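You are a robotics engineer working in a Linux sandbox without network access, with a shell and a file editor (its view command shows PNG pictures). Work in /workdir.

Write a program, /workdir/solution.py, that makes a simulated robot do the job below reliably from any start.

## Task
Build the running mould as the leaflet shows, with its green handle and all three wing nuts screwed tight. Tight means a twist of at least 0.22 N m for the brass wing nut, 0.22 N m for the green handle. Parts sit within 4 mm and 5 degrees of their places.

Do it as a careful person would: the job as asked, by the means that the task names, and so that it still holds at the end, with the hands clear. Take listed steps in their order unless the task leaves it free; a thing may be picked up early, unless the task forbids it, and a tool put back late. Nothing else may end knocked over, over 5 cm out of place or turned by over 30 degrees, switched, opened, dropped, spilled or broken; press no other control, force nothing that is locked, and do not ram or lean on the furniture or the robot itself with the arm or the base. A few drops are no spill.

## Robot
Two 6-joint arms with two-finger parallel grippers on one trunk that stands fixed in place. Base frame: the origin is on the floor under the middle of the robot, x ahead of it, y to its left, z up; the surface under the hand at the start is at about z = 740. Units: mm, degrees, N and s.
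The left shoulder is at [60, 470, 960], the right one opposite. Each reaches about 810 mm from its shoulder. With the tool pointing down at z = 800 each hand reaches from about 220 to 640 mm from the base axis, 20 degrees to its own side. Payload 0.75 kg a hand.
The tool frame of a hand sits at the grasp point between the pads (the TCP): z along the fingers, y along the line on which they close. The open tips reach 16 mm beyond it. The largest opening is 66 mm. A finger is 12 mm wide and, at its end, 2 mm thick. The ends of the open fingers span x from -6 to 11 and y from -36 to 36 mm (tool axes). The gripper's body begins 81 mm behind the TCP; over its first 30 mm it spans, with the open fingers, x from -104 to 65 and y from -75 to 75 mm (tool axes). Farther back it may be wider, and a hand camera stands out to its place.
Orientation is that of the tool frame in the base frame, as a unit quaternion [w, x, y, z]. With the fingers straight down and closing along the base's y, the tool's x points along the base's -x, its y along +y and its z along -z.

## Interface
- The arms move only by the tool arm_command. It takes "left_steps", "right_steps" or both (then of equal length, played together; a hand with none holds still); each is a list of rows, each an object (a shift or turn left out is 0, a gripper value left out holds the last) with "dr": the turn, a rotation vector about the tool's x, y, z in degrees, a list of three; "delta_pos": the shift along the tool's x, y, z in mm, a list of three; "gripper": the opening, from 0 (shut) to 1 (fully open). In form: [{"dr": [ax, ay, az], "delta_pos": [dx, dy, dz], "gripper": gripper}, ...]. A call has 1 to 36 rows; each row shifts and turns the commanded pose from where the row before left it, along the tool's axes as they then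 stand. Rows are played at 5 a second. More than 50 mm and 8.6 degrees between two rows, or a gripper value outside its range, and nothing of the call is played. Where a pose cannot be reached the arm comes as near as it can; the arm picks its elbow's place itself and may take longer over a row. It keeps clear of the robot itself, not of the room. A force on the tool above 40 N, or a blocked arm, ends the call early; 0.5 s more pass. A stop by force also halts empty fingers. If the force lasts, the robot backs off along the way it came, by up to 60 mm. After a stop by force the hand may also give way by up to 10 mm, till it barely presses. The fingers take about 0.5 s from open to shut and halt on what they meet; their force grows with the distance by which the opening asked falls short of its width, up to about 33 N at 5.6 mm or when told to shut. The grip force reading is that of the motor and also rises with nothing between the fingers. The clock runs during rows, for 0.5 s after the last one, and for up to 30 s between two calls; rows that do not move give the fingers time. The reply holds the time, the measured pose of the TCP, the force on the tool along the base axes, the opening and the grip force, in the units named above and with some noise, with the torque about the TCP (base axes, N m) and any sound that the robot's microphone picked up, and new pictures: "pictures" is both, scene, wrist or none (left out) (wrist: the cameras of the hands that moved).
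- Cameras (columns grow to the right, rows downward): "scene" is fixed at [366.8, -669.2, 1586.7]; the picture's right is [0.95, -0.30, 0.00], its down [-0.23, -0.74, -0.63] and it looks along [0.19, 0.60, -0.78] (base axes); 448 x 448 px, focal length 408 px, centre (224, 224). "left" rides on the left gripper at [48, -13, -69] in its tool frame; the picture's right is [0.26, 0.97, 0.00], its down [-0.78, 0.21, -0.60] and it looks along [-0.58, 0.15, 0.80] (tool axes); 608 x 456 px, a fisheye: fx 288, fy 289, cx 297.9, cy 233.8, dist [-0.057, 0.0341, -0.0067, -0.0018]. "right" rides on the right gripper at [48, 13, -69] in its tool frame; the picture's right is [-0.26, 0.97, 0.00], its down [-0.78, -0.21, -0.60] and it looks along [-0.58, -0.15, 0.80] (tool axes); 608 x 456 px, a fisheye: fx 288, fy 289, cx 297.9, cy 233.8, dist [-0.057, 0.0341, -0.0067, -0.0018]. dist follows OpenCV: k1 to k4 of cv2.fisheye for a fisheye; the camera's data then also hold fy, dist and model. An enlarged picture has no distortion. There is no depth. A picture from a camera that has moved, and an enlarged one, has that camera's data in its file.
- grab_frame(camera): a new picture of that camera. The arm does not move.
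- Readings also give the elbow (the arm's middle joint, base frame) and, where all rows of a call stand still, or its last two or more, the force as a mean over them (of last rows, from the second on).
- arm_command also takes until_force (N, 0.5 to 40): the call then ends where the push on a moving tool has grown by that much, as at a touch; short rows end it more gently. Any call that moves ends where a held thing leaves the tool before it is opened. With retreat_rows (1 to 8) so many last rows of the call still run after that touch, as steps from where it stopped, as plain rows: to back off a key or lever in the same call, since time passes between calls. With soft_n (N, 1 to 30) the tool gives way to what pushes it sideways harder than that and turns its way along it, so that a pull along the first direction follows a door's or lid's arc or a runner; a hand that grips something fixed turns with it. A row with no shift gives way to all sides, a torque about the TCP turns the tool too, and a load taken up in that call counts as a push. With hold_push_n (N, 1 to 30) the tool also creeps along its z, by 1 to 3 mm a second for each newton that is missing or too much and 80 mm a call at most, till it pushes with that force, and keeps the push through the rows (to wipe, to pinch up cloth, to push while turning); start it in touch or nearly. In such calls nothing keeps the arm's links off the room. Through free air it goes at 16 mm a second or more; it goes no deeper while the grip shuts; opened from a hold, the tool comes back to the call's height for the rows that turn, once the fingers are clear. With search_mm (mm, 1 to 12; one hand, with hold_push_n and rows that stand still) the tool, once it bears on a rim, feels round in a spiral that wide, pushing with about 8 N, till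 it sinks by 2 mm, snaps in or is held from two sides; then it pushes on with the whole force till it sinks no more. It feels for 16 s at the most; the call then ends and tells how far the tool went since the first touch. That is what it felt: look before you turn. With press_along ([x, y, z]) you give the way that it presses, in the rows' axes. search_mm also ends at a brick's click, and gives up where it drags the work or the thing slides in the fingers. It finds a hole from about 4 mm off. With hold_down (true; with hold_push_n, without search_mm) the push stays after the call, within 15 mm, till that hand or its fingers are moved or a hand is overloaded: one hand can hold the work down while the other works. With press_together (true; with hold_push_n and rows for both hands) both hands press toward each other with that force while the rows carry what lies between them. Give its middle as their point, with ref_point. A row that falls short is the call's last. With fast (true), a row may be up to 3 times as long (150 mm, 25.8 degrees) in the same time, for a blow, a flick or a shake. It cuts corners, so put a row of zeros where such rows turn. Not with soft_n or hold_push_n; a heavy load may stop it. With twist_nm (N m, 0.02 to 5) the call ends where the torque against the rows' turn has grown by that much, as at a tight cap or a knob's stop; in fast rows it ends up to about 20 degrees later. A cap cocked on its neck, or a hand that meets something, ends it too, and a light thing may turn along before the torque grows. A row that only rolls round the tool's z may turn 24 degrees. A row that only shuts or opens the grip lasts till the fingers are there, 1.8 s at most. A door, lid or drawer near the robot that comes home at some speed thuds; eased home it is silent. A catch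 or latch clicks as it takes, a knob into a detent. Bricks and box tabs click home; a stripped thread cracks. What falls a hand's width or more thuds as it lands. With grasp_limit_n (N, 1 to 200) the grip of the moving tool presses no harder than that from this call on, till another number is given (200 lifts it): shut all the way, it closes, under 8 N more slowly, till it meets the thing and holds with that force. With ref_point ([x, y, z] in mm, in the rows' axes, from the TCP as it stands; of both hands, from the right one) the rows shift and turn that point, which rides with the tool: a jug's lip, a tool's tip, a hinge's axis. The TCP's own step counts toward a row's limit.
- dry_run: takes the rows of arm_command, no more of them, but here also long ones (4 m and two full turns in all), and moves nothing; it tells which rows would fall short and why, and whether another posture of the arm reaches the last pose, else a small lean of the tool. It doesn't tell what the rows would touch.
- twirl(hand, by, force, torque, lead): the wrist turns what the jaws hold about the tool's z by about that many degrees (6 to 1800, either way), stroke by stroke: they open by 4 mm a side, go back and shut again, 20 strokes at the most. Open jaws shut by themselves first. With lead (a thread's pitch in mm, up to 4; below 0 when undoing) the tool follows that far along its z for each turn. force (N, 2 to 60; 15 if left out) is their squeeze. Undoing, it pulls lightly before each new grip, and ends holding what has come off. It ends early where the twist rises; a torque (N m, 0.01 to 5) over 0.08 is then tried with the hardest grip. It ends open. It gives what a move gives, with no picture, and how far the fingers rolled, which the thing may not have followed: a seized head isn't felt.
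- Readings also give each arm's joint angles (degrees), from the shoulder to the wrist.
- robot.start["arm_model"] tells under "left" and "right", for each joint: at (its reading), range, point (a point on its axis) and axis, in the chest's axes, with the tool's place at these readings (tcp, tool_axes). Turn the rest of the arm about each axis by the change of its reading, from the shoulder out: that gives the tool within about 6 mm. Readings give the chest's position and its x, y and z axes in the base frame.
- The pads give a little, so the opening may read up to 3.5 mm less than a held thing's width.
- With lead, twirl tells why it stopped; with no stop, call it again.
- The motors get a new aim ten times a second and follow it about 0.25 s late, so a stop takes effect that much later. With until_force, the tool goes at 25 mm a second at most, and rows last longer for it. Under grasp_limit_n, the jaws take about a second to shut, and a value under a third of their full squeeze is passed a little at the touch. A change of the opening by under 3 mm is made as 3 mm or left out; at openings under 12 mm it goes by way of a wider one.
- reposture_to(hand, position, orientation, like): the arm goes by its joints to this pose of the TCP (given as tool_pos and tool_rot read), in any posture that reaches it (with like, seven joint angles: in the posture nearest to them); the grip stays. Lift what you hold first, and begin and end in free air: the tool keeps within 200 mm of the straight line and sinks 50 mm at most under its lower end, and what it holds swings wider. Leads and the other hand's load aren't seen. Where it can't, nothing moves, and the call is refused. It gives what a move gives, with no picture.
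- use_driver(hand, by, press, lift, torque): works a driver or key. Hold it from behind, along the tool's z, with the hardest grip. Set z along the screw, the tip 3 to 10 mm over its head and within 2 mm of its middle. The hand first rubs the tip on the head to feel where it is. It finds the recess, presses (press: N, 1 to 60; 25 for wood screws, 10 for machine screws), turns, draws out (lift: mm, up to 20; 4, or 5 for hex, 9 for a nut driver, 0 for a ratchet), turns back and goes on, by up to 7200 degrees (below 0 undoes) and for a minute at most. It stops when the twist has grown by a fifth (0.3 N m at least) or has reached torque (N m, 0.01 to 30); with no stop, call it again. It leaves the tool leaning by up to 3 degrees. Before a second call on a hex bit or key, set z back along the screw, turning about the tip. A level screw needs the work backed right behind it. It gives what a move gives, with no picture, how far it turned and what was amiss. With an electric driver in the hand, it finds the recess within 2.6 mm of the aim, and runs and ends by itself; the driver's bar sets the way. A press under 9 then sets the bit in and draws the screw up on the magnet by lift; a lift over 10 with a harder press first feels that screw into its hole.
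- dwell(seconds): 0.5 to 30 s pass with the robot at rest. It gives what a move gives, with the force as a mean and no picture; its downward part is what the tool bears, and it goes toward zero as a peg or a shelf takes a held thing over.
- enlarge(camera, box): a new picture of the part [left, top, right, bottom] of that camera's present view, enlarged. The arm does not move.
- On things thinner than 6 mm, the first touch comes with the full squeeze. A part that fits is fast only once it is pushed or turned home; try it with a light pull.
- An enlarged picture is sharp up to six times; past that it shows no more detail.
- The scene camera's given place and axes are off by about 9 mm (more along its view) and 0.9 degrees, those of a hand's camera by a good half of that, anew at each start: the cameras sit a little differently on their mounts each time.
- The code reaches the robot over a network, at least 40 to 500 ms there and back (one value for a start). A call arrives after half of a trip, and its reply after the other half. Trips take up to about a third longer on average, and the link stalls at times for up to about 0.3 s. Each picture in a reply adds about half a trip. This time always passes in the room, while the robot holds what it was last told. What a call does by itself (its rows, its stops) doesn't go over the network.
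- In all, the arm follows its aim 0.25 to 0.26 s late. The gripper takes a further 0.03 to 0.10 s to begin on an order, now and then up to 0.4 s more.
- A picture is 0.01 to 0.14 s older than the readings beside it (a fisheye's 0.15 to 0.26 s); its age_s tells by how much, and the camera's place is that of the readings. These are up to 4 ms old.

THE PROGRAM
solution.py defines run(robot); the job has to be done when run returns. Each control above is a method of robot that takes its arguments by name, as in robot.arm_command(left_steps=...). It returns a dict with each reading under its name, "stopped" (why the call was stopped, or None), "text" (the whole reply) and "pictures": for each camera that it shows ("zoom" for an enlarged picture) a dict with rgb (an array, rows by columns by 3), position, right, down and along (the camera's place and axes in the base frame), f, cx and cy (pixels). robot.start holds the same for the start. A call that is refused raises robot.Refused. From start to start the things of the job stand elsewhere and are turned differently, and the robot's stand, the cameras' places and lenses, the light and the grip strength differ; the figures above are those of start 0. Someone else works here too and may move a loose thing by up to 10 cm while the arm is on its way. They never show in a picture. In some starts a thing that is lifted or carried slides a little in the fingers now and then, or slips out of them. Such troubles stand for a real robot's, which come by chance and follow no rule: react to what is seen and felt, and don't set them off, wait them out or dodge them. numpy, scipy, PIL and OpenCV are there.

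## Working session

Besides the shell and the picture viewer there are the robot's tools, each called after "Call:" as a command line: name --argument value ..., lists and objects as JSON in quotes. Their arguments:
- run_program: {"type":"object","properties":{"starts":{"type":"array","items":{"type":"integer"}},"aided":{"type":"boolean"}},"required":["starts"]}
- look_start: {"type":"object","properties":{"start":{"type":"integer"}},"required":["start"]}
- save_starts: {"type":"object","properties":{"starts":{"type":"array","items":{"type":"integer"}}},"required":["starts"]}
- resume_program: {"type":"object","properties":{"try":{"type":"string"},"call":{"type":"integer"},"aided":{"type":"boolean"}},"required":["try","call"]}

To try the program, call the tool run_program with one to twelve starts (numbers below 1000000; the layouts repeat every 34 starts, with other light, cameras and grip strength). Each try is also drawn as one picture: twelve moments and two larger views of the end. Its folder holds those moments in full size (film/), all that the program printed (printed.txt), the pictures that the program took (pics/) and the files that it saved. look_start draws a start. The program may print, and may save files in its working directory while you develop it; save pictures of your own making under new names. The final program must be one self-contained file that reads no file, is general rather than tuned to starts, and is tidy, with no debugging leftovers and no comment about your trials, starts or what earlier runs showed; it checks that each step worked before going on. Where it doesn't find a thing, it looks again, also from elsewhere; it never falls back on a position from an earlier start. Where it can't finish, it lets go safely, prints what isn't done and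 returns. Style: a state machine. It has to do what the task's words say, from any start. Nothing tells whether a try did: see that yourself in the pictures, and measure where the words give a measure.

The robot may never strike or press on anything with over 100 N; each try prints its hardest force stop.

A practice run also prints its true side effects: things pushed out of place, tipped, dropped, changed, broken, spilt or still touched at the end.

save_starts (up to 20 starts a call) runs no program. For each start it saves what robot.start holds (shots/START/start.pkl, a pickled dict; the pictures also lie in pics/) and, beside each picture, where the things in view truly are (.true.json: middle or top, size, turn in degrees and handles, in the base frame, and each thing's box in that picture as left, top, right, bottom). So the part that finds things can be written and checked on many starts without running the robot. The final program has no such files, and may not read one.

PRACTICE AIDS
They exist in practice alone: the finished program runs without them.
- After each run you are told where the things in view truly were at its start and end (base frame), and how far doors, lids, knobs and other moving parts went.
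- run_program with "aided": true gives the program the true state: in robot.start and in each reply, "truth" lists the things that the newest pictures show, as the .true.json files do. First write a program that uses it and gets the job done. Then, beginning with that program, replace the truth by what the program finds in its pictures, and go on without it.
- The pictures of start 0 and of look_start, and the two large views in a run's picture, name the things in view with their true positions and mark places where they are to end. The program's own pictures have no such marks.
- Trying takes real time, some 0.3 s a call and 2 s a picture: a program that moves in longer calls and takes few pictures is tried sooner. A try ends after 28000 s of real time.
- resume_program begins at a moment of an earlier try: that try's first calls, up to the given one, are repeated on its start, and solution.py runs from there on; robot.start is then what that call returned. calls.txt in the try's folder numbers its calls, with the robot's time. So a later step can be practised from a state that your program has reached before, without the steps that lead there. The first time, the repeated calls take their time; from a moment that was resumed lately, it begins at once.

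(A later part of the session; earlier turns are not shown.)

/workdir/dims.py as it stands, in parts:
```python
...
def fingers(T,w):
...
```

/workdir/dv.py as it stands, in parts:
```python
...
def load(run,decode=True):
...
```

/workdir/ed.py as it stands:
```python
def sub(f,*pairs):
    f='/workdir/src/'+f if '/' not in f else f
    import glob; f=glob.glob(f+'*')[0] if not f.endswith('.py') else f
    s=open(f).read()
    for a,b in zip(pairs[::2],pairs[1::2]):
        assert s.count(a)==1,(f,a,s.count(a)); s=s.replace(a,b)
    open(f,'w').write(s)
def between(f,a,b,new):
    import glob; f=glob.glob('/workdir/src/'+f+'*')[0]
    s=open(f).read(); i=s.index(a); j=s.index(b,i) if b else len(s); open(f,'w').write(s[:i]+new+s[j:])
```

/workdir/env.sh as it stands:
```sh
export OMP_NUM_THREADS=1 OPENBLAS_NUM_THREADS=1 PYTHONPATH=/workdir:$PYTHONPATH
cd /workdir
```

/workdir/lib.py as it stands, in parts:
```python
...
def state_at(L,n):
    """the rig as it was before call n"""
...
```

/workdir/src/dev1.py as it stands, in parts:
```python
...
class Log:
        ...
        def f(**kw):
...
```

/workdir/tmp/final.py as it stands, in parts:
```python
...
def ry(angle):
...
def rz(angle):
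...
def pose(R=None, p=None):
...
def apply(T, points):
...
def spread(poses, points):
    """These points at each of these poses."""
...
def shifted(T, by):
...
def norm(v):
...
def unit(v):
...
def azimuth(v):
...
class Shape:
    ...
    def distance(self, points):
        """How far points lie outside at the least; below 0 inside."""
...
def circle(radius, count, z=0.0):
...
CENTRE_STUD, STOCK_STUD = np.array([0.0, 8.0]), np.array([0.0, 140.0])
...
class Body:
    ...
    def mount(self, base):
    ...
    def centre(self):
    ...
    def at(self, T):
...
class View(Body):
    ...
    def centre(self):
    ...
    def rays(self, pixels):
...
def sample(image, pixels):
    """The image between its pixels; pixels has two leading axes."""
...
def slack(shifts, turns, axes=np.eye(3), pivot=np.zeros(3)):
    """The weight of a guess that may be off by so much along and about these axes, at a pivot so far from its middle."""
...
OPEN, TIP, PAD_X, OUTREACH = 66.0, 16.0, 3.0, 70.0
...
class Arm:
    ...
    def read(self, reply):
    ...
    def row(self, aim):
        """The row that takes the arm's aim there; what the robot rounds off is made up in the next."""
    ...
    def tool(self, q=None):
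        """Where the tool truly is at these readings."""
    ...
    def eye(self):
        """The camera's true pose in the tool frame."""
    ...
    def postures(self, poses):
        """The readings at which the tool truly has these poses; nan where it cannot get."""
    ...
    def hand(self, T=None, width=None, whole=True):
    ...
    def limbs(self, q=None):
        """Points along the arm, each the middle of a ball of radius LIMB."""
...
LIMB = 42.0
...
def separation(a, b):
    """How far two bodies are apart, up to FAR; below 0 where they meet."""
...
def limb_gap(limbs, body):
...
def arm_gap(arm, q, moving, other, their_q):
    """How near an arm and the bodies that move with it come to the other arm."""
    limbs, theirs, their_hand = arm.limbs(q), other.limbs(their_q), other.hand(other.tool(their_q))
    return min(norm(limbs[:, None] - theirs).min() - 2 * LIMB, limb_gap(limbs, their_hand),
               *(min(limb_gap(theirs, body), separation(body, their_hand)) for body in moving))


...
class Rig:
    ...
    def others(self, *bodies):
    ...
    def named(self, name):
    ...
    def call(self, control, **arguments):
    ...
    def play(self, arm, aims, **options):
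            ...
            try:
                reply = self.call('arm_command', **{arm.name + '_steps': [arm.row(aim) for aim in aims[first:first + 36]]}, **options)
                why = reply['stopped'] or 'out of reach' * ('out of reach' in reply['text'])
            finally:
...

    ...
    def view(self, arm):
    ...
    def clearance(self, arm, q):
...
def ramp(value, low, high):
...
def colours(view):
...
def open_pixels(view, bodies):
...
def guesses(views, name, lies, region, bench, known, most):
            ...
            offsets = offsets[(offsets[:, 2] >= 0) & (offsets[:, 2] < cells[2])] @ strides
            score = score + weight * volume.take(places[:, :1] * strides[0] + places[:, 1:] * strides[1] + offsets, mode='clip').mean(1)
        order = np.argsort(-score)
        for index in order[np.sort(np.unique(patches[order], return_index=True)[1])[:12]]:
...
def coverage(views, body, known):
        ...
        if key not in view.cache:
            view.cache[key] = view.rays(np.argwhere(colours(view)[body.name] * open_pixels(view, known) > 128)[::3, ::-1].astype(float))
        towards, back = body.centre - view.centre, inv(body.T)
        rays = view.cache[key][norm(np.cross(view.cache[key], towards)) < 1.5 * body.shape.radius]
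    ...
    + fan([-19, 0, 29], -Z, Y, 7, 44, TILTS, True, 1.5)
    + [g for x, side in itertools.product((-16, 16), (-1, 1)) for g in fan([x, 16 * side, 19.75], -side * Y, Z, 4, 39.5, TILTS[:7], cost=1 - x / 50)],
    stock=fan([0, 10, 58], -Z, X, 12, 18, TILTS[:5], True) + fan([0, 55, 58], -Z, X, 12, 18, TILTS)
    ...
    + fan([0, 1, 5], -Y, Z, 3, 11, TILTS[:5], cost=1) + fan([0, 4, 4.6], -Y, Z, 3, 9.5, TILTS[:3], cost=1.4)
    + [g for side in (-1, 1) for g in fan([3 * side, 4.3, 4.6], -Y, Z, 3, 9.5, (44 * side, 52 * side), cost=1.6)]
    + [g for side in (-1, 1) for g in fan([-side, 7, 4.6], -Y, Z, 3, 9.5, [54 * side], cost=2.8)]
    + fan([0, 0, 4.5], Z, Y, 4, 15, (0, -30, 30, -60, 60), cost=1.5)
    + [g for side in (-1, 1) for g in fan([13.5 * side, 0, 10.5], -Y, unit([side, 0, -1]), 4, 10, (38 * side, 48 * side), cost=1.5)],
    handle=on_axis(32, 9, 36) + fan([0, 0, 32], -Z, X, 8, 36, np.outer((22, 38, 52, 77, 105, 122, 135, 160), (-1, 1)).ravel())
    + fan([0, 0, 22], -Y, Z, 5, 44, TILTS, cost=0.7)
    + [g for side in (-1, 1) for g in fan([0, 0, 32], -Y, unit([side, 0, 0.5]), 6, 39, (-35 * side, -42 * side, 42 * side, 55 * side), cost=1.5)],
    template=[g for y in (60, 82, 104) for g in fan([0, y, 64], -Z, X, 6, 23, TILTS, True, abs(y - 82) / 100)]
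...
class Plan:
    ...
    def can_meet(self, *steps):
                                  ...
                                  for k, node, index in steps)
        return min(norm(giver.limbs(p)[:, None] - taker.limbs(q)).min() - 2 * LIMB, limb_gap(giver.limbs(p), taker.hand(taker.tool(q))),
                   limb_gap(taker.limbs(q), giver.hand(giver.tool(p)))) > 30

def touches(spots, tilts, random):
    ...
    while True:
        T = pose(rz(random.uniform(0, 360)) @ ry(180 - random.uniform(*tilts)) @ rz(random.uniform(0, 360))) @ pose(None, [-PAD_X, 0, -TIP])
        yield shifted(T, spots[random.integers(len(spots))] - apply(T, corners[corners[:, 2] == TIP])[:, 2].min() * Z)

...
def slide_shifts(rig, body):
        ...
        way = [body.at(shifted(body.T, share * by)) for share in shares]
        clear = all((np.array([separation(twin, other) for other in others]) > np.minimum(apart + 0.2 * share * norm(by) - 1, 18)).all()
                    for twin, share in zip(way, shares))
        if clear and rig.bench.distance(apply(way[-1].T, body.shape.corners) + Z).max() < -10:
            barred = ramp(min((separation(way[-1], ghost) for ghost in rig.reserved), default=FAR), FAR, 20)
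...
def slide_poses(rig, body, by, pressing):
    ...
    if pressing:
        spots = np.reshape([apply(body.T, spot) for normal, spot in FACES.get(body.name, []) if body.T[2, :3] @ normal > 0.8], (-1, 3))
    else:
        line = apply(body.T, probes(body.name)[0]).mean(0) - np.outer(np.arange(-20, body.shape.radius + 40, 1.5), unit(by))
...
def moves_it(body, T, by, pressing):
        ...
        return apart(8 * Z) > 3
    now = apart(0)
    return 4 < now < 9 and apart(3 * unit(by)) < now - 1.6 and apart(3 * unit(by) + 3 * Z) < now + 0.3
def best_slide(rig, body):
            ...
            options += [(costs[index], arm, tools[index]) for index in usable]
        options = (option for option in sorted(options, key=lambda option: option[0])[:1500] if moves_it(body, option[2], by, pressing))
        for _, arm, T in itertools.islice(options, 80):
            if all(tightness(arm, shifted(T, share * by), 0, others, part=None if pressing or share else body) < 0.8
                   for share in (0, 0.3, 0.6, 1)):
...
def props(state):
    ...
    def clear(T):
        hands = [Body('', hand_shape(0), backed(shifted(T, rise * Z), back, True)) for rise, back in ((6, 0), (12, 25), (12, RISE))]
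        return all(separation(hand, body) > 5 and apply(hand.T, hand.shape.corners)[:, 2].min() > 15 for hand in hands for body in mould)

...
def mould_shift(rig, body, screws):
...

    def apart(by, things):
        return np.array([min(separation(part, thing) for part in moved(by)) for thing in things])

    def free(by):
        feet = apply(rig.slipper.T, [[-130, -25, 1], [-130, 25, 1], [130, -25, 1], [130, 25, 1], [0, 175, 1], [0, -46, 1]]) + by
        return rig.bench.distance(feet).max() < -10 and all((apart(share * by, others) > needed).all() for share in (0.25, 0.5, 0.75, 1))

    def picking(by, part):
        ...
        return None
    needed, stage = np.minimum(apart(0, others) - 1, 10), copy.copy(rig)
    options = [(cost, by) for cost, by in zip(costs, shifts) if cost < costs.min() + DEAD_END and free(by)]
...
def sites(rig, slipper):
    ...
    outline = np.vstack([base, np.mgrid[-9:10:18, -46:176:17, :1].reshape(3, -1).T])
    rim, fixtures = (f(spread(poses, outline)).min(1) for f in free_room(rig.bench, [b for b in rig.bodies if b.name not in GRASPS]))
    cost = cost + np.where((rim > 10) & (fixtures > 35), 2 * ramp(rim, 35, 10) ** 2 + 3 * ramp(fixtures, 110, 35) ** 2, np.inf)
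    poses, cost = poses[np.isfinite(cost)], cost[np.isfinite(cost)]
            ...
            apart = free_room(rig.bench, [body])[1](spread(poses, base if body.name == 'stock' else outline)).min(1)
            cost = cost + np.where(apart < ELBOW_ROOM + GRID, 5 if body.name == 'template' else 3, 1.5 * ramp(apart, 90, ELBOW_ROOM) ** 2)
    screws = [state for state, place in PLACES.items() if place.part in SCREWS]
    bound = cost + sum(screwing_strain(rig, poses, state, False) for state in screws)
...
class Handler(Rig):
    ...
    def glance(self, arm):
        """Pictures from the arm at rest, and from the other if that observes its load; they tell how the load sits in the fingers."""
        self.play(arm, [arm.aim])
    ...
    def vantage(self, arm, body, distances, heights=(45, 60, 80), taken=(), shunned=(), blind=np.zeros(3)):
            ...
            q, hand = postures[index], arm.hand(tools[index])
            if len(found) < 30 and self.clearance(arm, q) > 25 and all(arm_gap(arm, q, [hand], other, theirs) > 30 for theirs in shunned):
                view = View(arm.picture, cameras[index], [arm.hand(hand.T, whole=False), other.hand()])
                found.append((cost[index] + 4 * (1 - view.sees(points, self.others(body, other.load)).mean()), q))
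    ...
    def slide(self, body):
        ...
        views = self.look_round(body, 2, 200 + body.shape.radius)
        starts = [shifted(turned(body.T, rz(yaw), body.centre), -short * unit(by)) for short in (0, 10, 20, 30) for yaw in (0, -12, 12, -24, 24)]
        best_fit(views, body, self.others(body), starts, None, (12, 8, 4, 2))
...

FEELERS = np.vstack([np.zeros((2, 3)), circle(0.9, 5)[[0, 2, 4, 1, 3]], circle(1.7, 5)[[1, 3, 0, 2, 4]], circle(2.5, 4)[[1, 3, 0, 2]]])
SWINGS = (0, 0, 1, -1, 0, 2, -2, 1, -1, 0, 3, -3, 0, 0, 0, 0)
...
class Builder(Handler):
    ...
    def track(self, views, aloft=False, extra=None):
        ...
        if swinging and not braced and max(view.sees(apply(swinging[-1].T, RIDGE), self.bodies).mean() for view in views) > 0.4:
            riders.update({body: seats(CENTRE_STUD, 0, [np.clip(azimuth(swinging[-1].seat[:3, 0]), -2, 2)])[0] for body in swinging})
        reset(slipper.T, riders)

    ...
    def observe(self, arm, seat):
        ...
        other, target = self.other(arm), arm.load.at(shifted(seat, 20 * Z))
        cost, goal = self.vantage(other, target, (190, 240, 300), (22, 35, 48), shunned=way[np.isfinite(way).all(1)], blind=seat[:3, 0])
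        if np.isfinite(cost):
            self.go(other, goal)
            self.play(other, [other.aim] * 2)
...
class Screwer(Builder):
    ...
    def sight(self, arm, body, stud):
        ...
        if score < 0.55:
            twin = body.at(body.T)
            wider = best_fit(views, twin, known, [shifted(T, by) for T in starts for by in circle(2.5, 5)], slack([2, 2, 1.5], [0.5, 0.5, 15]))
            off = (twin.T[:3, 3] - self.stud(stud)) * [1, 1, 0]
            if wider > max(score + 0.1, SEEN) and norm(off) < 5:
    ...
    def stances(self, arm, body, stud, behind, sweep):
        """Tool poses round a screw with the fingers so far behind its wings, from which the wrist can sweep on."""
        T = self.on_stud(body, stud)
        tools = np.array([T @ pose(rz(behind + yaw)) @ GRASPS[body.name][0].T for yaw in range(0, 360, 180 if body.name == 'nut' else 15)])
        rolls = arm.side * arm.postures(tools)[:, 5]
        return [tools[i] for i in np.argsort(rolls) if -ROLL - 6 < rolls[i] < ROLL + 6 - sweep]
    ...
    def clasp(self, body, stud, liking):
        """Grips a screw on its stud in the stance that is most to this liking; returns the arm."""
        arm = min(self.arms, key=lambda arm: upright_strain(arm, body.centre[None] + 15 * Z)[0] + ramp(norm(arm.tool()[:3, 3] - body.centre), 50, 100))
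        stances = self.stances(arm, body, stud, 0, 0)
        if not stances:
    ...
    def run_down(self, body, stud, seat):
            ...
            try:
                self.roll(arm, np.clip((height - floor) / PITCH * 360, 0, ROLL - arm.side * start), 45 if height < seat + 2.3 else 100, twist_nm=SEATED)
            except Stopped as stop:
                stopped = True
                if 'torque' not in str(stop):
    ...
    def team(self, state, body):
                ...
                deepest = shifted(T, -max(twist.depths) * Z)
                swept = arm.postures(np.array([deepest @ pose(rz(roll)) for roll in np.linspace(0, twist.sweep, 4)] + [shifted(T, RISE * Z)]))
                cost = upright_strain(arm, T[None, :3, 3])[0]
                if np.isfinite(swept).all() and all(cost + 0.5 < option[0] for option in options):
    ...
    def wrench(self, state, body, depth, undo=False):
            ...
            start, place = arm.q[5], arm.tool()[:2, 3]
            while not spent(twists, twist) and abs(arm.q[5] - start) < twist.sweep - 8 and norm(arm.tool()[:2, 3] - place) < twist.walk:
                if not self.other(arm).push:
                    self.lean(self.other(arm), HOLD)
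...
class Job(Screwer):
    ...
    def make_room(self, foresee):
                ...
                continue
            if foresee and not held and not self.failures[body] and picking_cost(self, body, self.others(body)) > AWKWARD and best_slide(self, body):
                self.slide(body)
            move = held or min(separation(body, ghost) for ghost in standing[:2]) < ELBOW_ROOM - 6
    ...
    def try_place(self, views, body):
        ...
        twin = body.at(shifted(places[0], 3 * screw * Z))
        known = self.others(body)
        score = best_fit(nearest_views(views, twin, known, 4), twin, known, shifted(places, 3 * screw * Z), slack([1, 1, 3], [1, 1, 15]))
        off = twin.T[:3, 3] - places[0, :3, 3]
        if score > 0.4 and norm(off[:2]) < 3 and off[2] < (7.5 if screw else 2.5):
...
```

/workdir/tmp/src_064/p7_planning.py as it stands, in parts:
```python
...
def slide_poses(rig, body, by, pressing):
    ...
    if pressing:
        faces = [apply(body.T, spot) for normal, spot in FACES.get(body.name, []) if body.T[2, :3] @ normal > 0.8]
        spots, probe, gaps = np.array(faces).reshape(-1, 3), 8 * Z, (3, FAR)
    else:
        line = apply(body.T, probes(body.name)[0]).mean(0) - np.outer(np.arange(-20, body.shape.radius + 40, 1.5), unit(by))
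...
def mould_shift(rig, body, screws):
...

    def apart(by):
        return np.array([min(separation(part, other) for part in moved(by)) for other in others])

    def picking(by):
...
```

```bash
. /workdir/env.sh; cd /workdir; cp tmp/final.py tmp/final_before.py; python - <<'E'
from ed import *
def wrap(f,before,after,indent):
    sub(f,before+' '+after,before+'\n'+' '*indent+after)
sub('p5',"""                reply = self.call('arm_command', **{arm.name + '_steps': [arm.row(aim) for aim in aims[first:first + 36]]}, **options)
""","""                rows = [arm.row(aim) for aim in aims[first:first + 36]]
                reply = self.call('arm_command', **{arm.name + '_steps': rows}, **options)
""")
sub('p6',"""            score = score + weight * volume.take(places[:, :1] * strides[0] + places[:, 1:] * strides[1] + offsets, mode='clip').mean(1)
""","""            indices = places[:, :1] * strides[0] + places[:, 1:] * strides[1] + offsets
            score = score + weight * volume.take(indices, mode='clip').mean(1)
""","""            view.cache[key] = view.rays(np.argwhere(colours(view)[body.name] * open_pixels(view, known) > 128)[::3, ::-1].astype(float))
""","""            coloured = colours(view)[body.name] * open_pixels(view, known) > 128
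            view.cache[key] = view.rays(np.argwhere(coloured)[::3, ::-1].astype(float))
""")
wrap('p7',"itertools.product((-16, 16), (-1, 1))","for g in fan([x, 16 * side",7)
wrap('p7',"+ [g for side in (-1, 1)","for g in fan([13.5 * side",7)
wrap('p7',"+ [g for side in (-1, 1)","for g in fan([0, 0, 32], -Y",7)
sub('p7',""" - 2 * LIMB, limb_gap(giver.limbs(p), taker.hand(taker.tool(q))),
                   limb_gap""",""" - 2 * LIMB,
                   limb_gap(giver.limbs(p), taker.hand(taker.tool(q))), limb_gap""",
"""        T = pose(rz(random.uniform(0, 360)) @ ry(180 - random.uniform(*tilts)) @ rz(random.uniform(0, 360))) @ pose(None, [-PAD_X, 0, -TIP])
""","""        R = rz(random.uniform(0, 360)) @ ry(180 - random.uniform(*tilts)) @ rz(random.uniform(0, 360))
        T = pose(R) @ pose(None, [-PAD_X, 0, -TIP])
""",
"""        clear = all((np.array([separation(twin, other) for other in others]) > np.minimum(apart + 0.2 * share * norm(by) - 1, 18)).all()
                    for twin, share in zip(way, shares))
""","""        clear = all(separation(twin, other) > min(before + 0.2 * share * norm(by) - 1, 18)
                    for twin, share in zip(way, shares) for other, before in zip(others, apart))
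""",
"""        spots = np.reshape([apply(body.T, spot) for normal, spot in FACES.get(body.name, []) if body.T[2, :3] @ normal > 0.8], (-1, 3))
""","""        faces = [apply(body.T, spot) for normal, spot in FACES.get(body.name, []) if body.T[2, :3] @ normal > 0.8]
        spots = np.reshape(faces, (-1, 3))
""",
"""        options = (option for option in sorted(options, key=lambda option: option[0])[:1500] if moves_it(body, option[2], by, pressing))
        for _, arm, T in itertools.islice(options, 80):
""","""        options.sort(key=lambda option: option[0])
        for arm, T in itertools.islice(((arm, T) for _, arm, T in options[:1500] if moves_it(body, T, by, pressing)), 80):
""",
"""        return rig.bench.distance(feet).max() < -10 and all((apart(share * by, others) > needed).all() for share in (0.25, 0.5, 0.75, 1))
""","""        return rig.bench.distance(feet).max() < -10 and all((apart(share * by) > needed).all() for share in (0.25, 0.5, 0.75, 1))
""","""    def apart(by, things):
        return np.array([min(separation(part, thing) for part in moved(by)) for thing in things])
""","""    def apart(by):
        return np.array([min(separation(part, other) for part in moved(by)) for other in others])
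""","apart(0, others)","apart(0)",
"""    rim, fixtures = (f(spread(poses, outline)).min(1) for f in free_room(rig.bench, [b for b in rig.bodies if b.name not in GRASPS]))
""","""    tables = free_room(rig.bench, [body for body in rig.bodies if body.name not in GRASPS])
    rim, fixtures = (table(spread(poses, outline)).min(1) for table in tables)
""",
"""            cost = cost + np.where(apart < ELBOW_ROOM + GRID, 5 if body.name == 'template' else 3, 1.5 * ramp(apart, 90, ELBOW_ROOM) ** 2)
""","""            removal = 5 if body.name == 'template' else 3
            cost = cost + np.where(apart < ELBOW_ROOM + GRID, removal, 1.5 * ramp(apart, 90, ELBOW_ROOM) ** 2)
""")
wrap('p7',"[:, 2].min() > 15","for hand in hands for body in mould)",19)
sub('p8',"Pictures from the arm at rest, and from the other if that observes its load; they tell how the load sits in the fingers.",
"Pictures from the arm at rest, and from the other if that observes; they tell how a load sits in the fingers.",
"""            if len(found) < 30 and self.clearance(arm, q) > 25 and all(arm_gap(arm, q, [hand], other, theirs) > 30 for theirs in shunned):
""","""            if len(found) == 30:
                break
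            if self.clearance(arm, q) > 25 and all(arm_gap(arm, q, [hand], other, theirs) > 30 for theirs in shunned):
""")
wrap('p8',"-short * unit(by))","for short in (0, 10, 20, 30)",18)
wrap('p9_',"circle(0.9, 5)[[0, 2, 4, 1, 3]],","circle(1.7, 5)",21)
sub('p9_',"""            riders.update({body: seats(CENTRE_STUD, 0, [np.clip(azimuth(swinging[-1].seat[:3, 0]), -2, 2)])[0] for body in swinging})
""","""            skew = np.clip(azimuth(swinging[-1].seat[:3, 0]), -2, 2)
            riders.update({body: seats(CENTRE_STUD, 0, [skew])[0] for body in swinging})
""",
"""        cost, goal = self.vantage(other, target, (190, 240, 300), (22, 35, 48), shunned=way[np.isfinite(way).all(1)], blind=seat[:3, 0])
""","""        cost, goal = self.vantage(other, target, (190, 240, 300), (22, 35, 48),
                                  shunned=way[np.isfinite(way).all(1)], blind=seat[:3, 0])
""",
"""            twin = body.at(body.T)
            wider = best_fit(views, twin, known, [shifted(T, by) for T in starts for by in circle(2.5, 5)], slack([2, 2, 1.5], [0.5, 0.5, 15]))
""","""            twin, starts = body.at(body.T), [shifted(T, by) for T in starts for by in circle(2.5, 5)]
            wider = best_fit(views, twin, known, starts, slack([2, 2, 1.5], [0.5, 0.5, 15]))
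""",
"""        T = self.on_stud(body, stud)
        tools = np.array([T @ pose(rz(behind + yaw)) @ GRASPS[body.name][0].T for yaw in range(0, 360, 180 if body.name == 'nut' else 15)])
""","""        T, yaws = self.on_stud(body, stud), range(0, 360, 180 if body.name == 'nut' else 15)
        tools = np.array([T @ pose(rz(behind + yaw)) @ GRASPS[body.name][0].T for yaw in yaws])
""",
"""        arm = min(self.arms, key=lambda arm: upright_strain(arm, body.centre[None] + 15 * Z)[0] + ramp(norm(arm.tool()[:3, 3] - body.centre), 50, 100))
""","""        def cost(arm):
            return upright_strain(arm, body.centre[None] + 15 * Z)[0] + ramp(norm(arm.tool()[:3, 3] - body.centre), 50, 100)

        arm = min(self.arms, key=cost)
""",
"""            try:
                self.roll(arm, np.clip((height - floor) / PITCH * 360, 0, ROLL - arm.side * start), 45 if height < seat + 2.3 else 100, twist_nm=SEATED)
""","""            stroke = np.clip((height - floor) / PITCH * 360, 0, ROLL - arm.side * start)
            try:
                self.roll(arm, stroke, 45 if height < seat + 2.3 else 100, twist_nm=SEATED)
""",
"""                swept = arm.postures(np.array([deepest @ pose(rz(roll)) for roll in np.linspace(0, twist.sweep, 4)] + [shifted(T, RISE * Z)]))
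""","""                tools = [deepest @ pose(rz(roll)) for roll in np.linspace(0, twist.sweep, 4)]
                swept = arm.postures(np.array(tools + [shifted(T, RISE * Z)]))
""",
"""            while not spent(twists, twist) and abs(arm.q[5] - start) < twist.sweep - 8 and norm(arm.tool()[:2, 3] - place) < twist.walk:
""","""            while (not spent(twists, twist) and abs(arm.q[5] - start) < twist.sweep - 8
                   and norm(arm.tool()[:2, 3] - place) < twist.walk):
""")
sub('p9z',"""            if foresee and not held and not self.failures[body] and picking_cost(self, body, self.others(body)) > AWKWARD and best_slide(self, body):
""","""            untried = not held and not self.failures[body]
            if foresee and untried and picking_cost(self, body, self.others(body)) > AWKWARD and best_slide(self, body):
""",
"""        known = self.others(body)
        score = best_fit(nearest_views(views, twin, known, 4), twin, known, shifted(places, 3 * screw * Z), slack([1, 1, 3], [1, 1, 15]))
""","""        known, starts = self.others(body), shifted(places, 3 * screw * Z)
        score = best_fit(nearest_views(views, twin, known, 4), twin, known, starts, slack([1, 1, 3], [1, 1, 15]))
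""")
E
python final.py; awk 'length>132 {print $0}' tmp/final.py; head -30 tmp/final.py; grep -n "#" tmp/final.py | grep -v "# -----" | head; cat > t_z2.py <<'E'
from lib import *
L=dv.load('064_start74',False); rig=state_at(L,1266); rig.robot=Log.__new__(Log); rig.__class__=Job
b=[b for b in rig.named('nut') if not b.base][0]
w=best_slide(rig,b); print(w and (w.arm.name,w.by))
print(mould_shift(rig,b,[State.STOCK_NUT]))
print(rig.vantage(rig.arms[0],b,[220])[0], rig.team(State.HANDLE,rig.named('handle')[0])[0])
br=rig.named('brace')[0]; br.mount(None); br.T=resting(br.shape,np.eye(3),np.array([620.,200])); w=best_slide(rig,br); print(w and (w.arm.name,w.by,w.pressing))
E
timeout 200 python t_z2.py
```

```text
undefined set()
2921 lines; over 132: 0 max 132
"""Builds the running mould of the leaflet with two soft arms and their hand cameras.

The program calibrates both arms on the bench's texture, finds the parts by fitting their
shapes to the pictures, and then runs a state machine with one state for each step of the job.
Lengths are in mm and angles in degrees; poses are 4 x 4 matrices in the base frame.
"""
import collections
import copy
import enum
import functools
import itertools

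import cv2
import numpy as np
from scipy import ndimage
from scipy.linalg import block_diag
from scipy.spatial import ConvexHull
from scipy.spatial.transform import Rotation

BENCH = 740.0
X, Y, Z = np.eye(3)


# ---------------------------------------------------------------- geometry

def rx(angle):
    c, s = np.cos(np.radians(angle)), np.sin(np.radians(angle))
    return np.array([[1, 0, 0], [0, c, -s], [0, s, c]])


('right', array([-30.61, -73.91,   0.  ]))
[ -0. -60.   0.]
6.23006551365107 inf
('left', array([-46.19,  19.13,   0.  ]), True)
```

```bash
. /workdir/env.sh; cd /workdir; rm -rf tmp/src_065; cp -r src tmp/src_065; python final.py solution.py; python -c "
import ast,random
ast.parse(open('solution.py').read())
r=random.SystemRandom(); L=r.sample(range(34),22)
S=[34*r.randrange(30,20000)+l for l in L]; print(S[:11],[s%34 for s in S[:11]]); print(S[11:],[s%34 for s in S[11:]])
" | tee tmp/starts.txt; grep -c "trace\|open(" solution.py; grep -n "trace\|open(" solution.py; df -h /workdir | tail -1; free -m | head -2
```

```text
undefined set()
2921 lines; over 132: 0 max 132
[22024, 533396, 460326, 624056, 623627, 16367, 519143, 671930, 256049, 326767, 483190] [26, 4, 0, 20, 33, 13, 31, 22, 29, 27, 16]
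[423548, 427539, 665183, 356458, 362669, 613508, 16167, 502693, 55036, 645899, 9210] [10, 23, 7, 2, 25, 12, 17, 3, 24, 1, 30]
0
/dev/vda        252G   23G   59G  28% /
               total        used        free      shared  buff/cache   available
Mem:            3984         436        3253          13         581        3548
```

Call:
run_program --starts '[22024,533396,460326,624056,623627,16367,519143,671930,256049,326767,483190]' --aided false

```text
start 22024: the program ran to its end; ended at 2645 s after 1561 calls; force stops 0; side effects: none; picture: runs/065_start22024/film.png
truly, at the start (base frame, mm): mould slipper middle [437.0, -67.0, 791.0], turned 122.0 degrees; mould stock middle [517.0, 100.0, 791.0], turned -93.0 degrees; zinc template middle [476.0, 317.0, 785.0], turned -94.0 degrees; red brace middle [691.0, -446.0, 746.0], turned -88.0 degrees; red brace middle [498.0, -456.0, 746.0], turned -64.0 degrees; green handle middle [485.0, -254.0, 757.0], turned 81.0 degrees; brass wing nut middle [386.0, -238.0, 748.0], turned 123.0 degrees; brass wing nut middle [333.0, -421.0, 748.0], turned 173.0 degrees; brass wing nut middle [614.0, -161.0, 748.0], turned -74.0 degrees; template rest middle [567.0, 310.0, 781.0], turned -94.0 degrees
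truly, at the end (base frame, mm): mould slipper middle [290.0, -57.0, 791.0], turned -103.0 degrees; mould stock middle [353.0, -72.0, 791.0], turned -102.0 degrees; zinc template middle [365.0, -74.0, 777.0], turned -102.0 degrees; red brace middle [370.0, -18.0, 818.0], turned 130.0 degrees; red brace middle [346.0, -126.0, 830.0], turned 26.0 degrees; green handle middle [297.0, -59.0, 834.0], turned 116.0 degrees; brass wing nut middle [314.0, 50.0, 834.0], turned -49.0 degrees; brass wing nut middle [265.0, -165.0, 846.0], turned -105.0 degrees; brass wing nut middle [427.0, -88.0, 845.0], turned 63.0 degrees
STOCK_NUT: the nut is not where it was
All steps are done.

start 533396: the program ran to its end; ended at 3353 s after 1842 calls; force stops 0; side effects: none; picture: runs/065_start533396/film.png
truly, at the start (base frame, mm): mould slipper middle [526.0, -266.0, 791.0], turned 1.0 degrees; mould stock middle [414.0, 195.0, 791.0], turned -98.0 degrees; zinc template middle [556.0, 410.0, 744.0], turned -113.0 degrees; red brace middle [406.0, -102.0, 746.0], turned -100.0 degrees; red brace middle [535.0, 17.0, 746.0], turned 64.0 degrees; green handle middle [489.0, -527.0, 757.0], turned -24.0 degrees; brass wing nut middle [443.0, -348.0, 748.0], turned 163.0 degrees; brass wing nut middle [782.0, -396.0, 748.0], turned -5.0 degrees; brass wing nut middle [525.0, -163.0, 748.0], turned -39.0 degrees; template rest middle [487.0, 300.0, 781.0], turned -90.0 degrees
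truly, at the end (base frame, mm): mould slipper middle [395.0, 86.0, 791.0], turned 34.0 degrees; mould stock middle [360.0, 139.0, 791.0], turned 34.0 degrees; zinc template middle [353.0, 150.0, 777.0], turned 34.0 degrees; red brace middle [311.0, 114.0, 818.0], turned -95.0 degrees; red brace middle [402.0, 173.0, 830.0], turned 162.0 degrees; green handle middle [390.0, 93.0, 834.0], turned 68.0 degrees; brass wing nut middle [486.0, 148.0, 846.0], turned -23.0 degrees; brass wing nut middle [318.0, 202.0, 845.0], turned -38.0 degrees
HANDLE: the handle has slipped out of the fingers
HANDLE: the handle has slipped out of the fingers
HIGH_BRACE: the brace has slipped out of the fingers
All steps are done.

start 460326: the program ran to its end; ended at 2615 s after 1467 calls; force stops 0; side effects: none; picture: runs/065_start460326/film.png
truly, at the start (base frame, mm): mould slipper middle [542.0, 8.0, 791.0], turned -57.0 degrees; mould stock middle [481.0, 213.0, 791.0], turned -78.0 degrees; zinc template middle [455.0, 308.0, 789.0], turned -93.0 degrees; red brace middle [476.0, -281.0, 746.0], turned 84.0 degrees; red brace middle [578.0, -306.0, 746.0], turned 95.0 degrees; green handle middle [621.0, -153.0, 757.0], turned 7.0 degrees; brass wing nut middle [362.0, 53.0, 748.0], turned -103.0 degrees; brass wing nut middle [365.0, -423.0, 748.0], turned -66.0 degrees; brass wing nut middle [673.0, -384.0, 748.0], turned -175.0 degrees; template rest middle [456.0, 308.0, 781.0], turned -93.0 degrees
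truly, at the end (base frame, mm): mould slipper middle [336.0, -79.0, 791.0], turned -102.0 degrees; mould stock middle [399.0, -91.0, 791.0], turned -101.0 degrees; zinc template middle [411.0, -94.0, 777.0], turned -101.0 degrees; red brace middle [416.0, -38.0, 818.0], turned 131.0 degrees; red brace middle [394.0, -146.0, 830.0], turned 26.0 degrees; green handle middle [344.0, -80.0, 834.0], turned 93.0 degrees; brass wing nut middle [359.0, 29.0, 834.0], turned 151.0 degrees; brass wing nut middle [314.0, -186.0, 846.0], turned 67.0 degrees; brass wing nut middle [473.0, -106.0, 845.0], turned 60.0 degrees
LOW_BRACE: the brace is not where it was
All steps are done.

start 624056: the program ran to its end; ended at 2528 s after 1467 calls; force stops 0; side effects: none; picture: runs/065_start624056/film.png
truly, at the start (base frame, mm): mould slipper middle [417.0, 62.0, 791.0], turned -90.0 degrees; mould stock middle [518.0, 322.0, 791.0], turned -86.0 degrees; zinc template middle [509.0, 272.0, 744.0], turned -86.0 degrees; red brace middle [562.0, 92.0, 746.0], turned 68.0 degrees; red brace middle [520.0, -148.0, 746.0], turned 175.0 degrees; green handle middle [311.0, -261.0, 757.0], turned -2.0 degrees; brass wing nut middle [329.0, -360.0, 748.0], turned 7.0 degrees; brass wing nut middle [330.0, -162.0, 748.0], turned 26.0 degrees; brass wing nut middle [453.0, -273.0, 748.0], turned 127.0 degrees
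truly, at the end (base frame, mm): mould slipper middle [358.0, 28.0, 791.0], turned 32.0 degrees; mould stock middle [323.0, 82.0, 791.0], turned 32.0 degrees; zinc template middle [317.0, 92.0, 777.0], turned 32.0 degrees; red brace middle [367.0, 115.0, 830.0], turned 161.0 degrees; red brace middle [275.0, 57.0, 818.0], turned -96.0 degrees; green handle middle [353.0, 34.0, 834.0], turned 116.0 degrees; brass wing nut middle [265.0, -31.0, 834.0], turned 84.0 degrees; brass wing nut middle [283.0, 146.0, 845.0], turned -46.0 degrees; brass wing nut middle [450.0, 87.0, 846.0], turned -32.0 degrees; template rest middle [437.0, 450.0, 781.0], turned -90.0 degrees
All steps are done.

start 623627: the program ran to its end; ended at 3780 s after 1886 calls; force stops 0; side effects: none; picture: runs/065_start623627/film.png
truly, at the start (base frame, mm): mould slipper middle [468.0, 26.0, 791.0], turned 123.0 degrees; mould stock middle [514.0, 199.0, 791.0], turned -91.0 degrees; zinc template middle [430.0, 424.0, 752.0], turned -122.0 degrees; red brace middle [508.0, -244.0, 746.0], turned 2.0 degrees; red brace middle [550.0, -419.0, 746.0], turned -79.0 degrees; green handle middle [525.0, -184.0, 757.0], turned 169.0 degrees; brass wing nut middle [366.0, -299.0, 748.0], turned 18.0 degrees; brass wing nut middle [389.0, -406.0, 748.0], turned 173.0 degrees; brass wing nut middle [329.0, -416.0, 748.0], turned 50.0 degrees; template rest middle [570.0, 330.0, 781.0], turned -51.0 degrees
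truly, at the end (base frame, mm): mould slipper middle [337.0, 90.0, 791.0], turned -80.0 degrees; mould stock middle [400.0, 100.0, 791.0], turned -81.0 degrees; zinc template middle [412.0, 102.0, 777.0], turned -81.0 degrees; red brace middle [396.0, 154.0, 818.0], turned 152.0 degrees; red brace middle [415.0, 47.0, 830.0], turned -132.0 degrees; green handle middle [344.0, 91.0, 834.0], turned -144.0 degrees; brass wing nut middle [318.0, 198.0, 834.0], turned -16.0 degrees; brass wing nut middle [356.0, -19.0, 846.0], turned -99.0 degrees; brass wing nut middle [475.0, 112.0, 845.0], turned -44.0 degrees
HIGH_NUT: the slipper does not show its nut where it was
HIGH_NUT: the slipper does not show its nut where it was
HIGH_NUT: the nut is not on its stud
All steps are done.

start 16367: the program ran to its end; ended at 3005 s after 1638 calls; force stops 0; side effects: none; picture: runs/065_start16367/film.png
truly, at the start (base frame, mm): mould slipper middle [434.0, -39.0, 791.0], turned 177.0 degrees; mould stock middle [534.0, 129.0, 791.0], turned -126.0 degrees; zinc template middle [626.0, 369.0, 744.0], turned -99.0 degrees; red brace middle [609.0, -95.0, 746.0], turned -93.0 degrees; red brace middle [515.0, -384.0, 746.0], turned 110.0 degrees; green handle middle [389.0, -276.0, 757.0], turned 180.0 degrees; brass wing nut middle [466.0, -225.0, 748.0], turned -99.0 degrees; brass wing nut middle [419.0, -116.0, 748.0], turned 147.0 degrees; brass wing nut middle [413.0, -498.0, 748.0], turned -149.0 degrees; template rest middle [552.0, 290.0, 781.0], turned -87.0 degrees
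truly, at the end (base frame, mm): mould slipper middle [307.0, 68.0, 791.0], turned -84.0 degrees; mould stock middle [371.0, 74.0, 791.0], turned -84.0 degrees; zinc template middle [383.0, 75.0, 777.0], turned -84.0 degrees; red brace middle [372.0, 130.0, 818.0], turned 148.0 degrees; red brace middle [383.0, 21.0, 830.0], turned 44.0 degrees; green handle middle [315.0, 69.0, 834.0], turned -43.0 degrees; brass wing nut middle [446.0, 82.0, 845.0], turned -28.0 degrees; brass wing nut middle [296.0, 177.0, 834.0], turned 151.0 degrees; brass wing nut middle [319.0, -41.0, 846.0], turned 80.0 degrees
All steps are done.

start 519143: the program ran to its end; ended at 2978 s after 1711 calls; force stops 0; side effects: none; picture: runs/065_start519143/film.png
truly, at the start (base frame, mm): mould slipper middle [451.0, 268.0, 791.0], turned 87.0 degrees; mould stock middle [435.0, 462.0, 791.0], turned -77.0 degrees; zinc template middle [644.0, 348.0, 744.0], turned -170.0 degrees; red brace middle [485.0, 8.0, 746.0], turned -97.0 degrees; red brace middle [372.0, -10.0, 746.0], turned -108.0 degrees; green handle middle [649.0, -54.0, 757.0], turned -73.0 degrees; brass wing nut middle [446.0, -203.0, 748.0], turned 57.0 degrees; brass wing nut middle [588.0, -34.0, 748.0], turned -47.0 degrees; brass wing nut middle [526.0, -182.0, 748.0], turned 74.0 degrees; template rest middle [487.0, 550.0, 781.0], turned -90.0 degrees
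truly, at the end (base frame, mm): mould slipper middle [337.0, 88.0, 791.0], turned -81.0 degrees; mould stock middle [402.0, 97.0, 791.0], turned -82.0 degrees; zinc template middle [414.0, 98.0, 777.0], turned -82.0 degrees; red brace middle [416.0, 45.0, 830.0], turned 47.0 degrees; red brace middle [399.0, 152.0, 818.0], turned -29.0 degrees; green handle middle [345.0, 89.0, 834.0], turned 141.0 degrees; brass wing nut middle [354.0, -21.0, 846.0], turned 75.0 degrees; brass wing nut middle [321.0, 197.0, 834.0], turned -20.0 degrees; brass wing nut middle [477.0, 107.0, 845.0], turned -40.0 degrees; template rest middle [487.0, 550.0, 781.0], turned -90.0 degrees
HIGH_BRACE: the right arm cannot reach [437.  66. 861.]
All steps are done.

start 671930: the program ran to its end; ended at 4245 s after 2155 calls; force stops 0; side effects: none; picture: runs/065_start671930/film.png
truly, at the start (base frame, mm): mould slipper middle [322.0, -175.0, 791.0], turned 94.0 degrees; mould stock middle [585.0, 89.0, 791.0], turned -66.0 degrees; zinc template middle [565.0, 261.0, 789.0], turned -52.0 degrees; red brace middle [405.0, -418.0, 746.0], turned 152.0 degrees; red brace middle [603.0, -84.0, 746.0], turned 51.0 degrees; green handle middle [619.0, -391.0, 757.0], turned 148.0 degrees; brass wing nut middle [531.0, -221.0, 748.0], turned -38.0 degrees; brass wing nut middle [493.0, -301.0, 748.0], turned -149.0 degrees; brass wing nut middle [647.0, -264.0, 748.0], turned 130.0 degrees; template rest middle [566.0, 262.0, 781.0], turned -52.0 degrees
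truly, at the end (base frame, mm): mould slipper middle [334.0, -48.0, 791.0], turned -102.0 degrees; mould stock middle [397.0, -62.0, 791.0], turned -102.0 degrees; zinc template middle [408.0, -64.0, 777.0], turned -102.0 degrees; red brace middle [413.0, -8.0, 818.0], turned 130.0 degrees; red brace middle [392.0, -117.0, 830.0], turned -153.0 degrees; green handle middle [342.0, -50.0, 834.0], turned -23.0 degrees; brass wing nut middle [357.0, 59.0, 834.0], turned -42.0 degrees; brass wing nut middle [312.0, -156.0, 846.0], turned -124.0 degrees; brass wing nut middle [471.0, -77.0, 845.0], turned 60.0 degrees
HIGH_BRACE: the brace has slipped out of the fingers
LOW_NUT: the nut is not where it was
HIGH_NUT: the nut has slipped out of the fingers
STOCK_NUT: the nut has slipped out of the fingers
STOCK_NUT: the nut does not get to its place
STOCK_NUT: the nut does not get to its place
All steps are done.

start 256049: the program ran to its end; ended at 2663 s after 1504 calls; force stops 0; side effects: none; picture: runs/065_start256049/film.png
truly, at the start (base frame, mm): mould slipper middle [527.0, 140.0, 791.0], turned 15.0 degrees; mould stock middle [535.0, 279.0, 791.0], turned -82.0 degrees; zinc template middle [490.0, 354.0, 750.0], turned -89.0 degrees; red brace middle [587.0, -368.0, 746.0], turned 23.0 degrees; red brace middle [483.0, -266.0, 746.0], turned 5.0 degrees; green handle middle [645.0, -224.0, 757.0], turned 97.0 degrees; brass wing nut middle [336.0, 40.0, 748.0], turned 42.0 degrees; brass wing nut middle [502.0, -26.0, 748.0], turned 126.0 degrees; brass wing nut middle [414.0, -24.0, 748.0], turned -148.0 degrees; template rest middle [487.0, 403.0, 781.0], turned -89.0 degrees
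truly, at the end (base frame, mm): mould slipper middle [341.0, -86.0, 791.0], turned -103.0 degrees; mould stock middle [404.0, -101.0, 791.0], turned -103.0 degrees; zinc template middle [415.0, -104.0, 777.0], turned -103.0 degrees; red brace middle [398.0, -155.0, 830.0], turned 25.0 degrees; red brace middle [422.0, -50.0, 818.0], turned -51.0 degrees; green handle middle [349.0, -88.0, 834.0], turned 70.0 degrees; brass wing nut middle [366.0, 21.0, 834.0], turned -31.0 degrees; brass wing nut middle [317.0, -194.0, 846.0], turned 62.0 degrees; brass wing nut middle [477.0, -118.0, 845.0], turned 57.0 degrees; template rest middle [487.0, 403.0, 781.0], turned -89.0 degrees
LOW_NUT: the nut is not where it was
All steps are done.

start 326767: the program ran to its end; ended at 2712 s after 1627 calls; force stops 0; side effects: none; picture: runs/065_start326767/film.png
truly, at the start (base frame, mm): mould slipper middle [478.0, 112.0, 791.0], turned 177.0 degrees; mould stock middle [453.0, 180.0, 791.0], turned -95.0 degrees; zinc template middle [492.0, -77.0, 744.0], turned 166.0 degrees; red brace middle [327.0, -114.0, 746.0], turned -80.0 degrees; red brace middle [537.0, -308.0, 746.0], turned -11.0 degrees; green handle middle [550.0, -230.0, 757.0], turned 134.0 degrees; brass wing nut middle [352.0, -287.0, 748.0], turned 121.0 degrees; brass wing nut middle [369.0, -468.0, 748.0], turned 101.0 degrees; brass wing nut middle [309.0, -376.0, 748.0], turned 61.0 degrees; template rest middle [438.0, 300.0, 781.0], turned -90.0 degrees
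truly, at the end (base frame, mm): mould slipper middle [289.0, 70.0, 791.0], turned -81.0 degrees; mould stock middle [354.0, 79.0, 791.0], turned -81.0 degrees; zinc template middle [366.0, 81.0, 777.0], turned -81.0 degrees; red brace middle [351.0, 134.0, 818.0], turned 151.0 degrees; red brace middle [367.0, 27.0, 830.0], turned 47.0 degrees; green handle middle [297.0, 71.0, 834.0], turned -77.0 degrees; brass wing nut middle [273.0, 178.0, 834.0], turned 151.0 degrees; brass wing nut middle [306.0, -39.0, 846.0], turned 67.0 degrees; brass wing nut middle [428.0, 90.0, 845.0], turned -31.0 degrees
PREPARE: the brace has slipped out of the fingers
All steps are done.

start 483190: the program ran to its end; ended at 2413 s after 1486 calls; force stops 0; side effects: none; picture: runs/065_start483190/film.png
truly, at the start (base frame, mm): mould slipper middle [515.0, 81.0, 791.0], turned 1.0 degrees; mould stock middle [494.0, 254.0, 791.0], turned -108.0 degrees; zinc template middle [440.0, 503.0, 744.0], turned -86.0 degrees; red brace middle [623.0, -72.0, 746.0], turned 69.0 degrees; red brace middle [566.0, -250.0, 746.0], turned -29.0 degrees; green handle middle [401.0, -64.0, 757.0], turned -65.0 degrees; brass wing nut middle [717.0, -245.0, 748.0], turned 42.0 degrees; brass wing nut middle [378.0, -245.0, 748.0], turned 113.0 degrees; brass wing nut middle [373.0, -316.0, 748.0], turned -88.0 degrees; template rest middle [492.0, 397.0, 781.0], turned -120.0 degrees; leaflet middle [805.0, 53.0, 873.0], turned -92.0 degrees
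truly, at the end (base frame, mm): mould slipper middle [338.0, 95.0, 791.0], turned -82.0 degrees; mould stock middle [403.0, 103.0, 791.0], turned -83.0 degrees; zinc template middle [415.0, 104.0, 777.0], turned -83.0 degrees; red brace middle [401.0, 158.0, 818.0], turned 149.0 degrees; red brace middle [416.0, 50.0, 830.0], turned 46.0 degrees; green handle middle [346.0, 96.0, 834.0], turned -156.0 degrees; brass wing nut middle [478.0, 113.0, 845.0], turned -26.0 degrees; brass wing nut middle [324.0, 204.0, 834.0], turned -24.0 degrees; brass wing nut middle [353.0, -14.0, 846.0], turned 77.0 degrees; template rest middle [492.0, 397.0, 781.0], turned -120.0 degrees
LOW_BRACE: the brace is not where it was
All steps are done.
```

```bash
. /workdir/env.sh; cd /workdir; ls runs/065_start533396 runs/065_start533396/film; ls runs/065_start533396/pics | tail -8; head -5 runs/065_start533396/calls.txt | cut -c1-300; tail -3 runs/065_start533396/calls.txt | cut -c1-300; cat runs/065_start623627/printed.txt
```

```text
runs/065_start533396:
calls.txt
film
film.png
pics
printed.txt
solution.py

runs/065_start533396/film:
00_0s.png
01_81s.png
02_139s.png
03_340s.png
04_529s.png
05_901s.png
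06_1116s.png
07_1524s.png
08_1883s.png
09_2575s.png
10_3008s.png
11_3353s.png
994_right.json
994_right.png
995_left.json
995_left.png
998_right.json
998_right.png
999_left.json
999_left.png
1 0.9 s reposture_to
2 6.7 s arm_command
3 7.6 s reposture_to
4 11.5 s arm_command
5 16.0 s arm_command
1840 3341.1 s grab_frame
1841 3346.1 s arm_command
1842 3352.8 s arm_command
HIGH_NUT: the slipper does not show its nut where it was
HIGH_NUT: the slipper does not show its nut where it was
HIGH_NUT: the nut is not on its stud
All steps are done.
```

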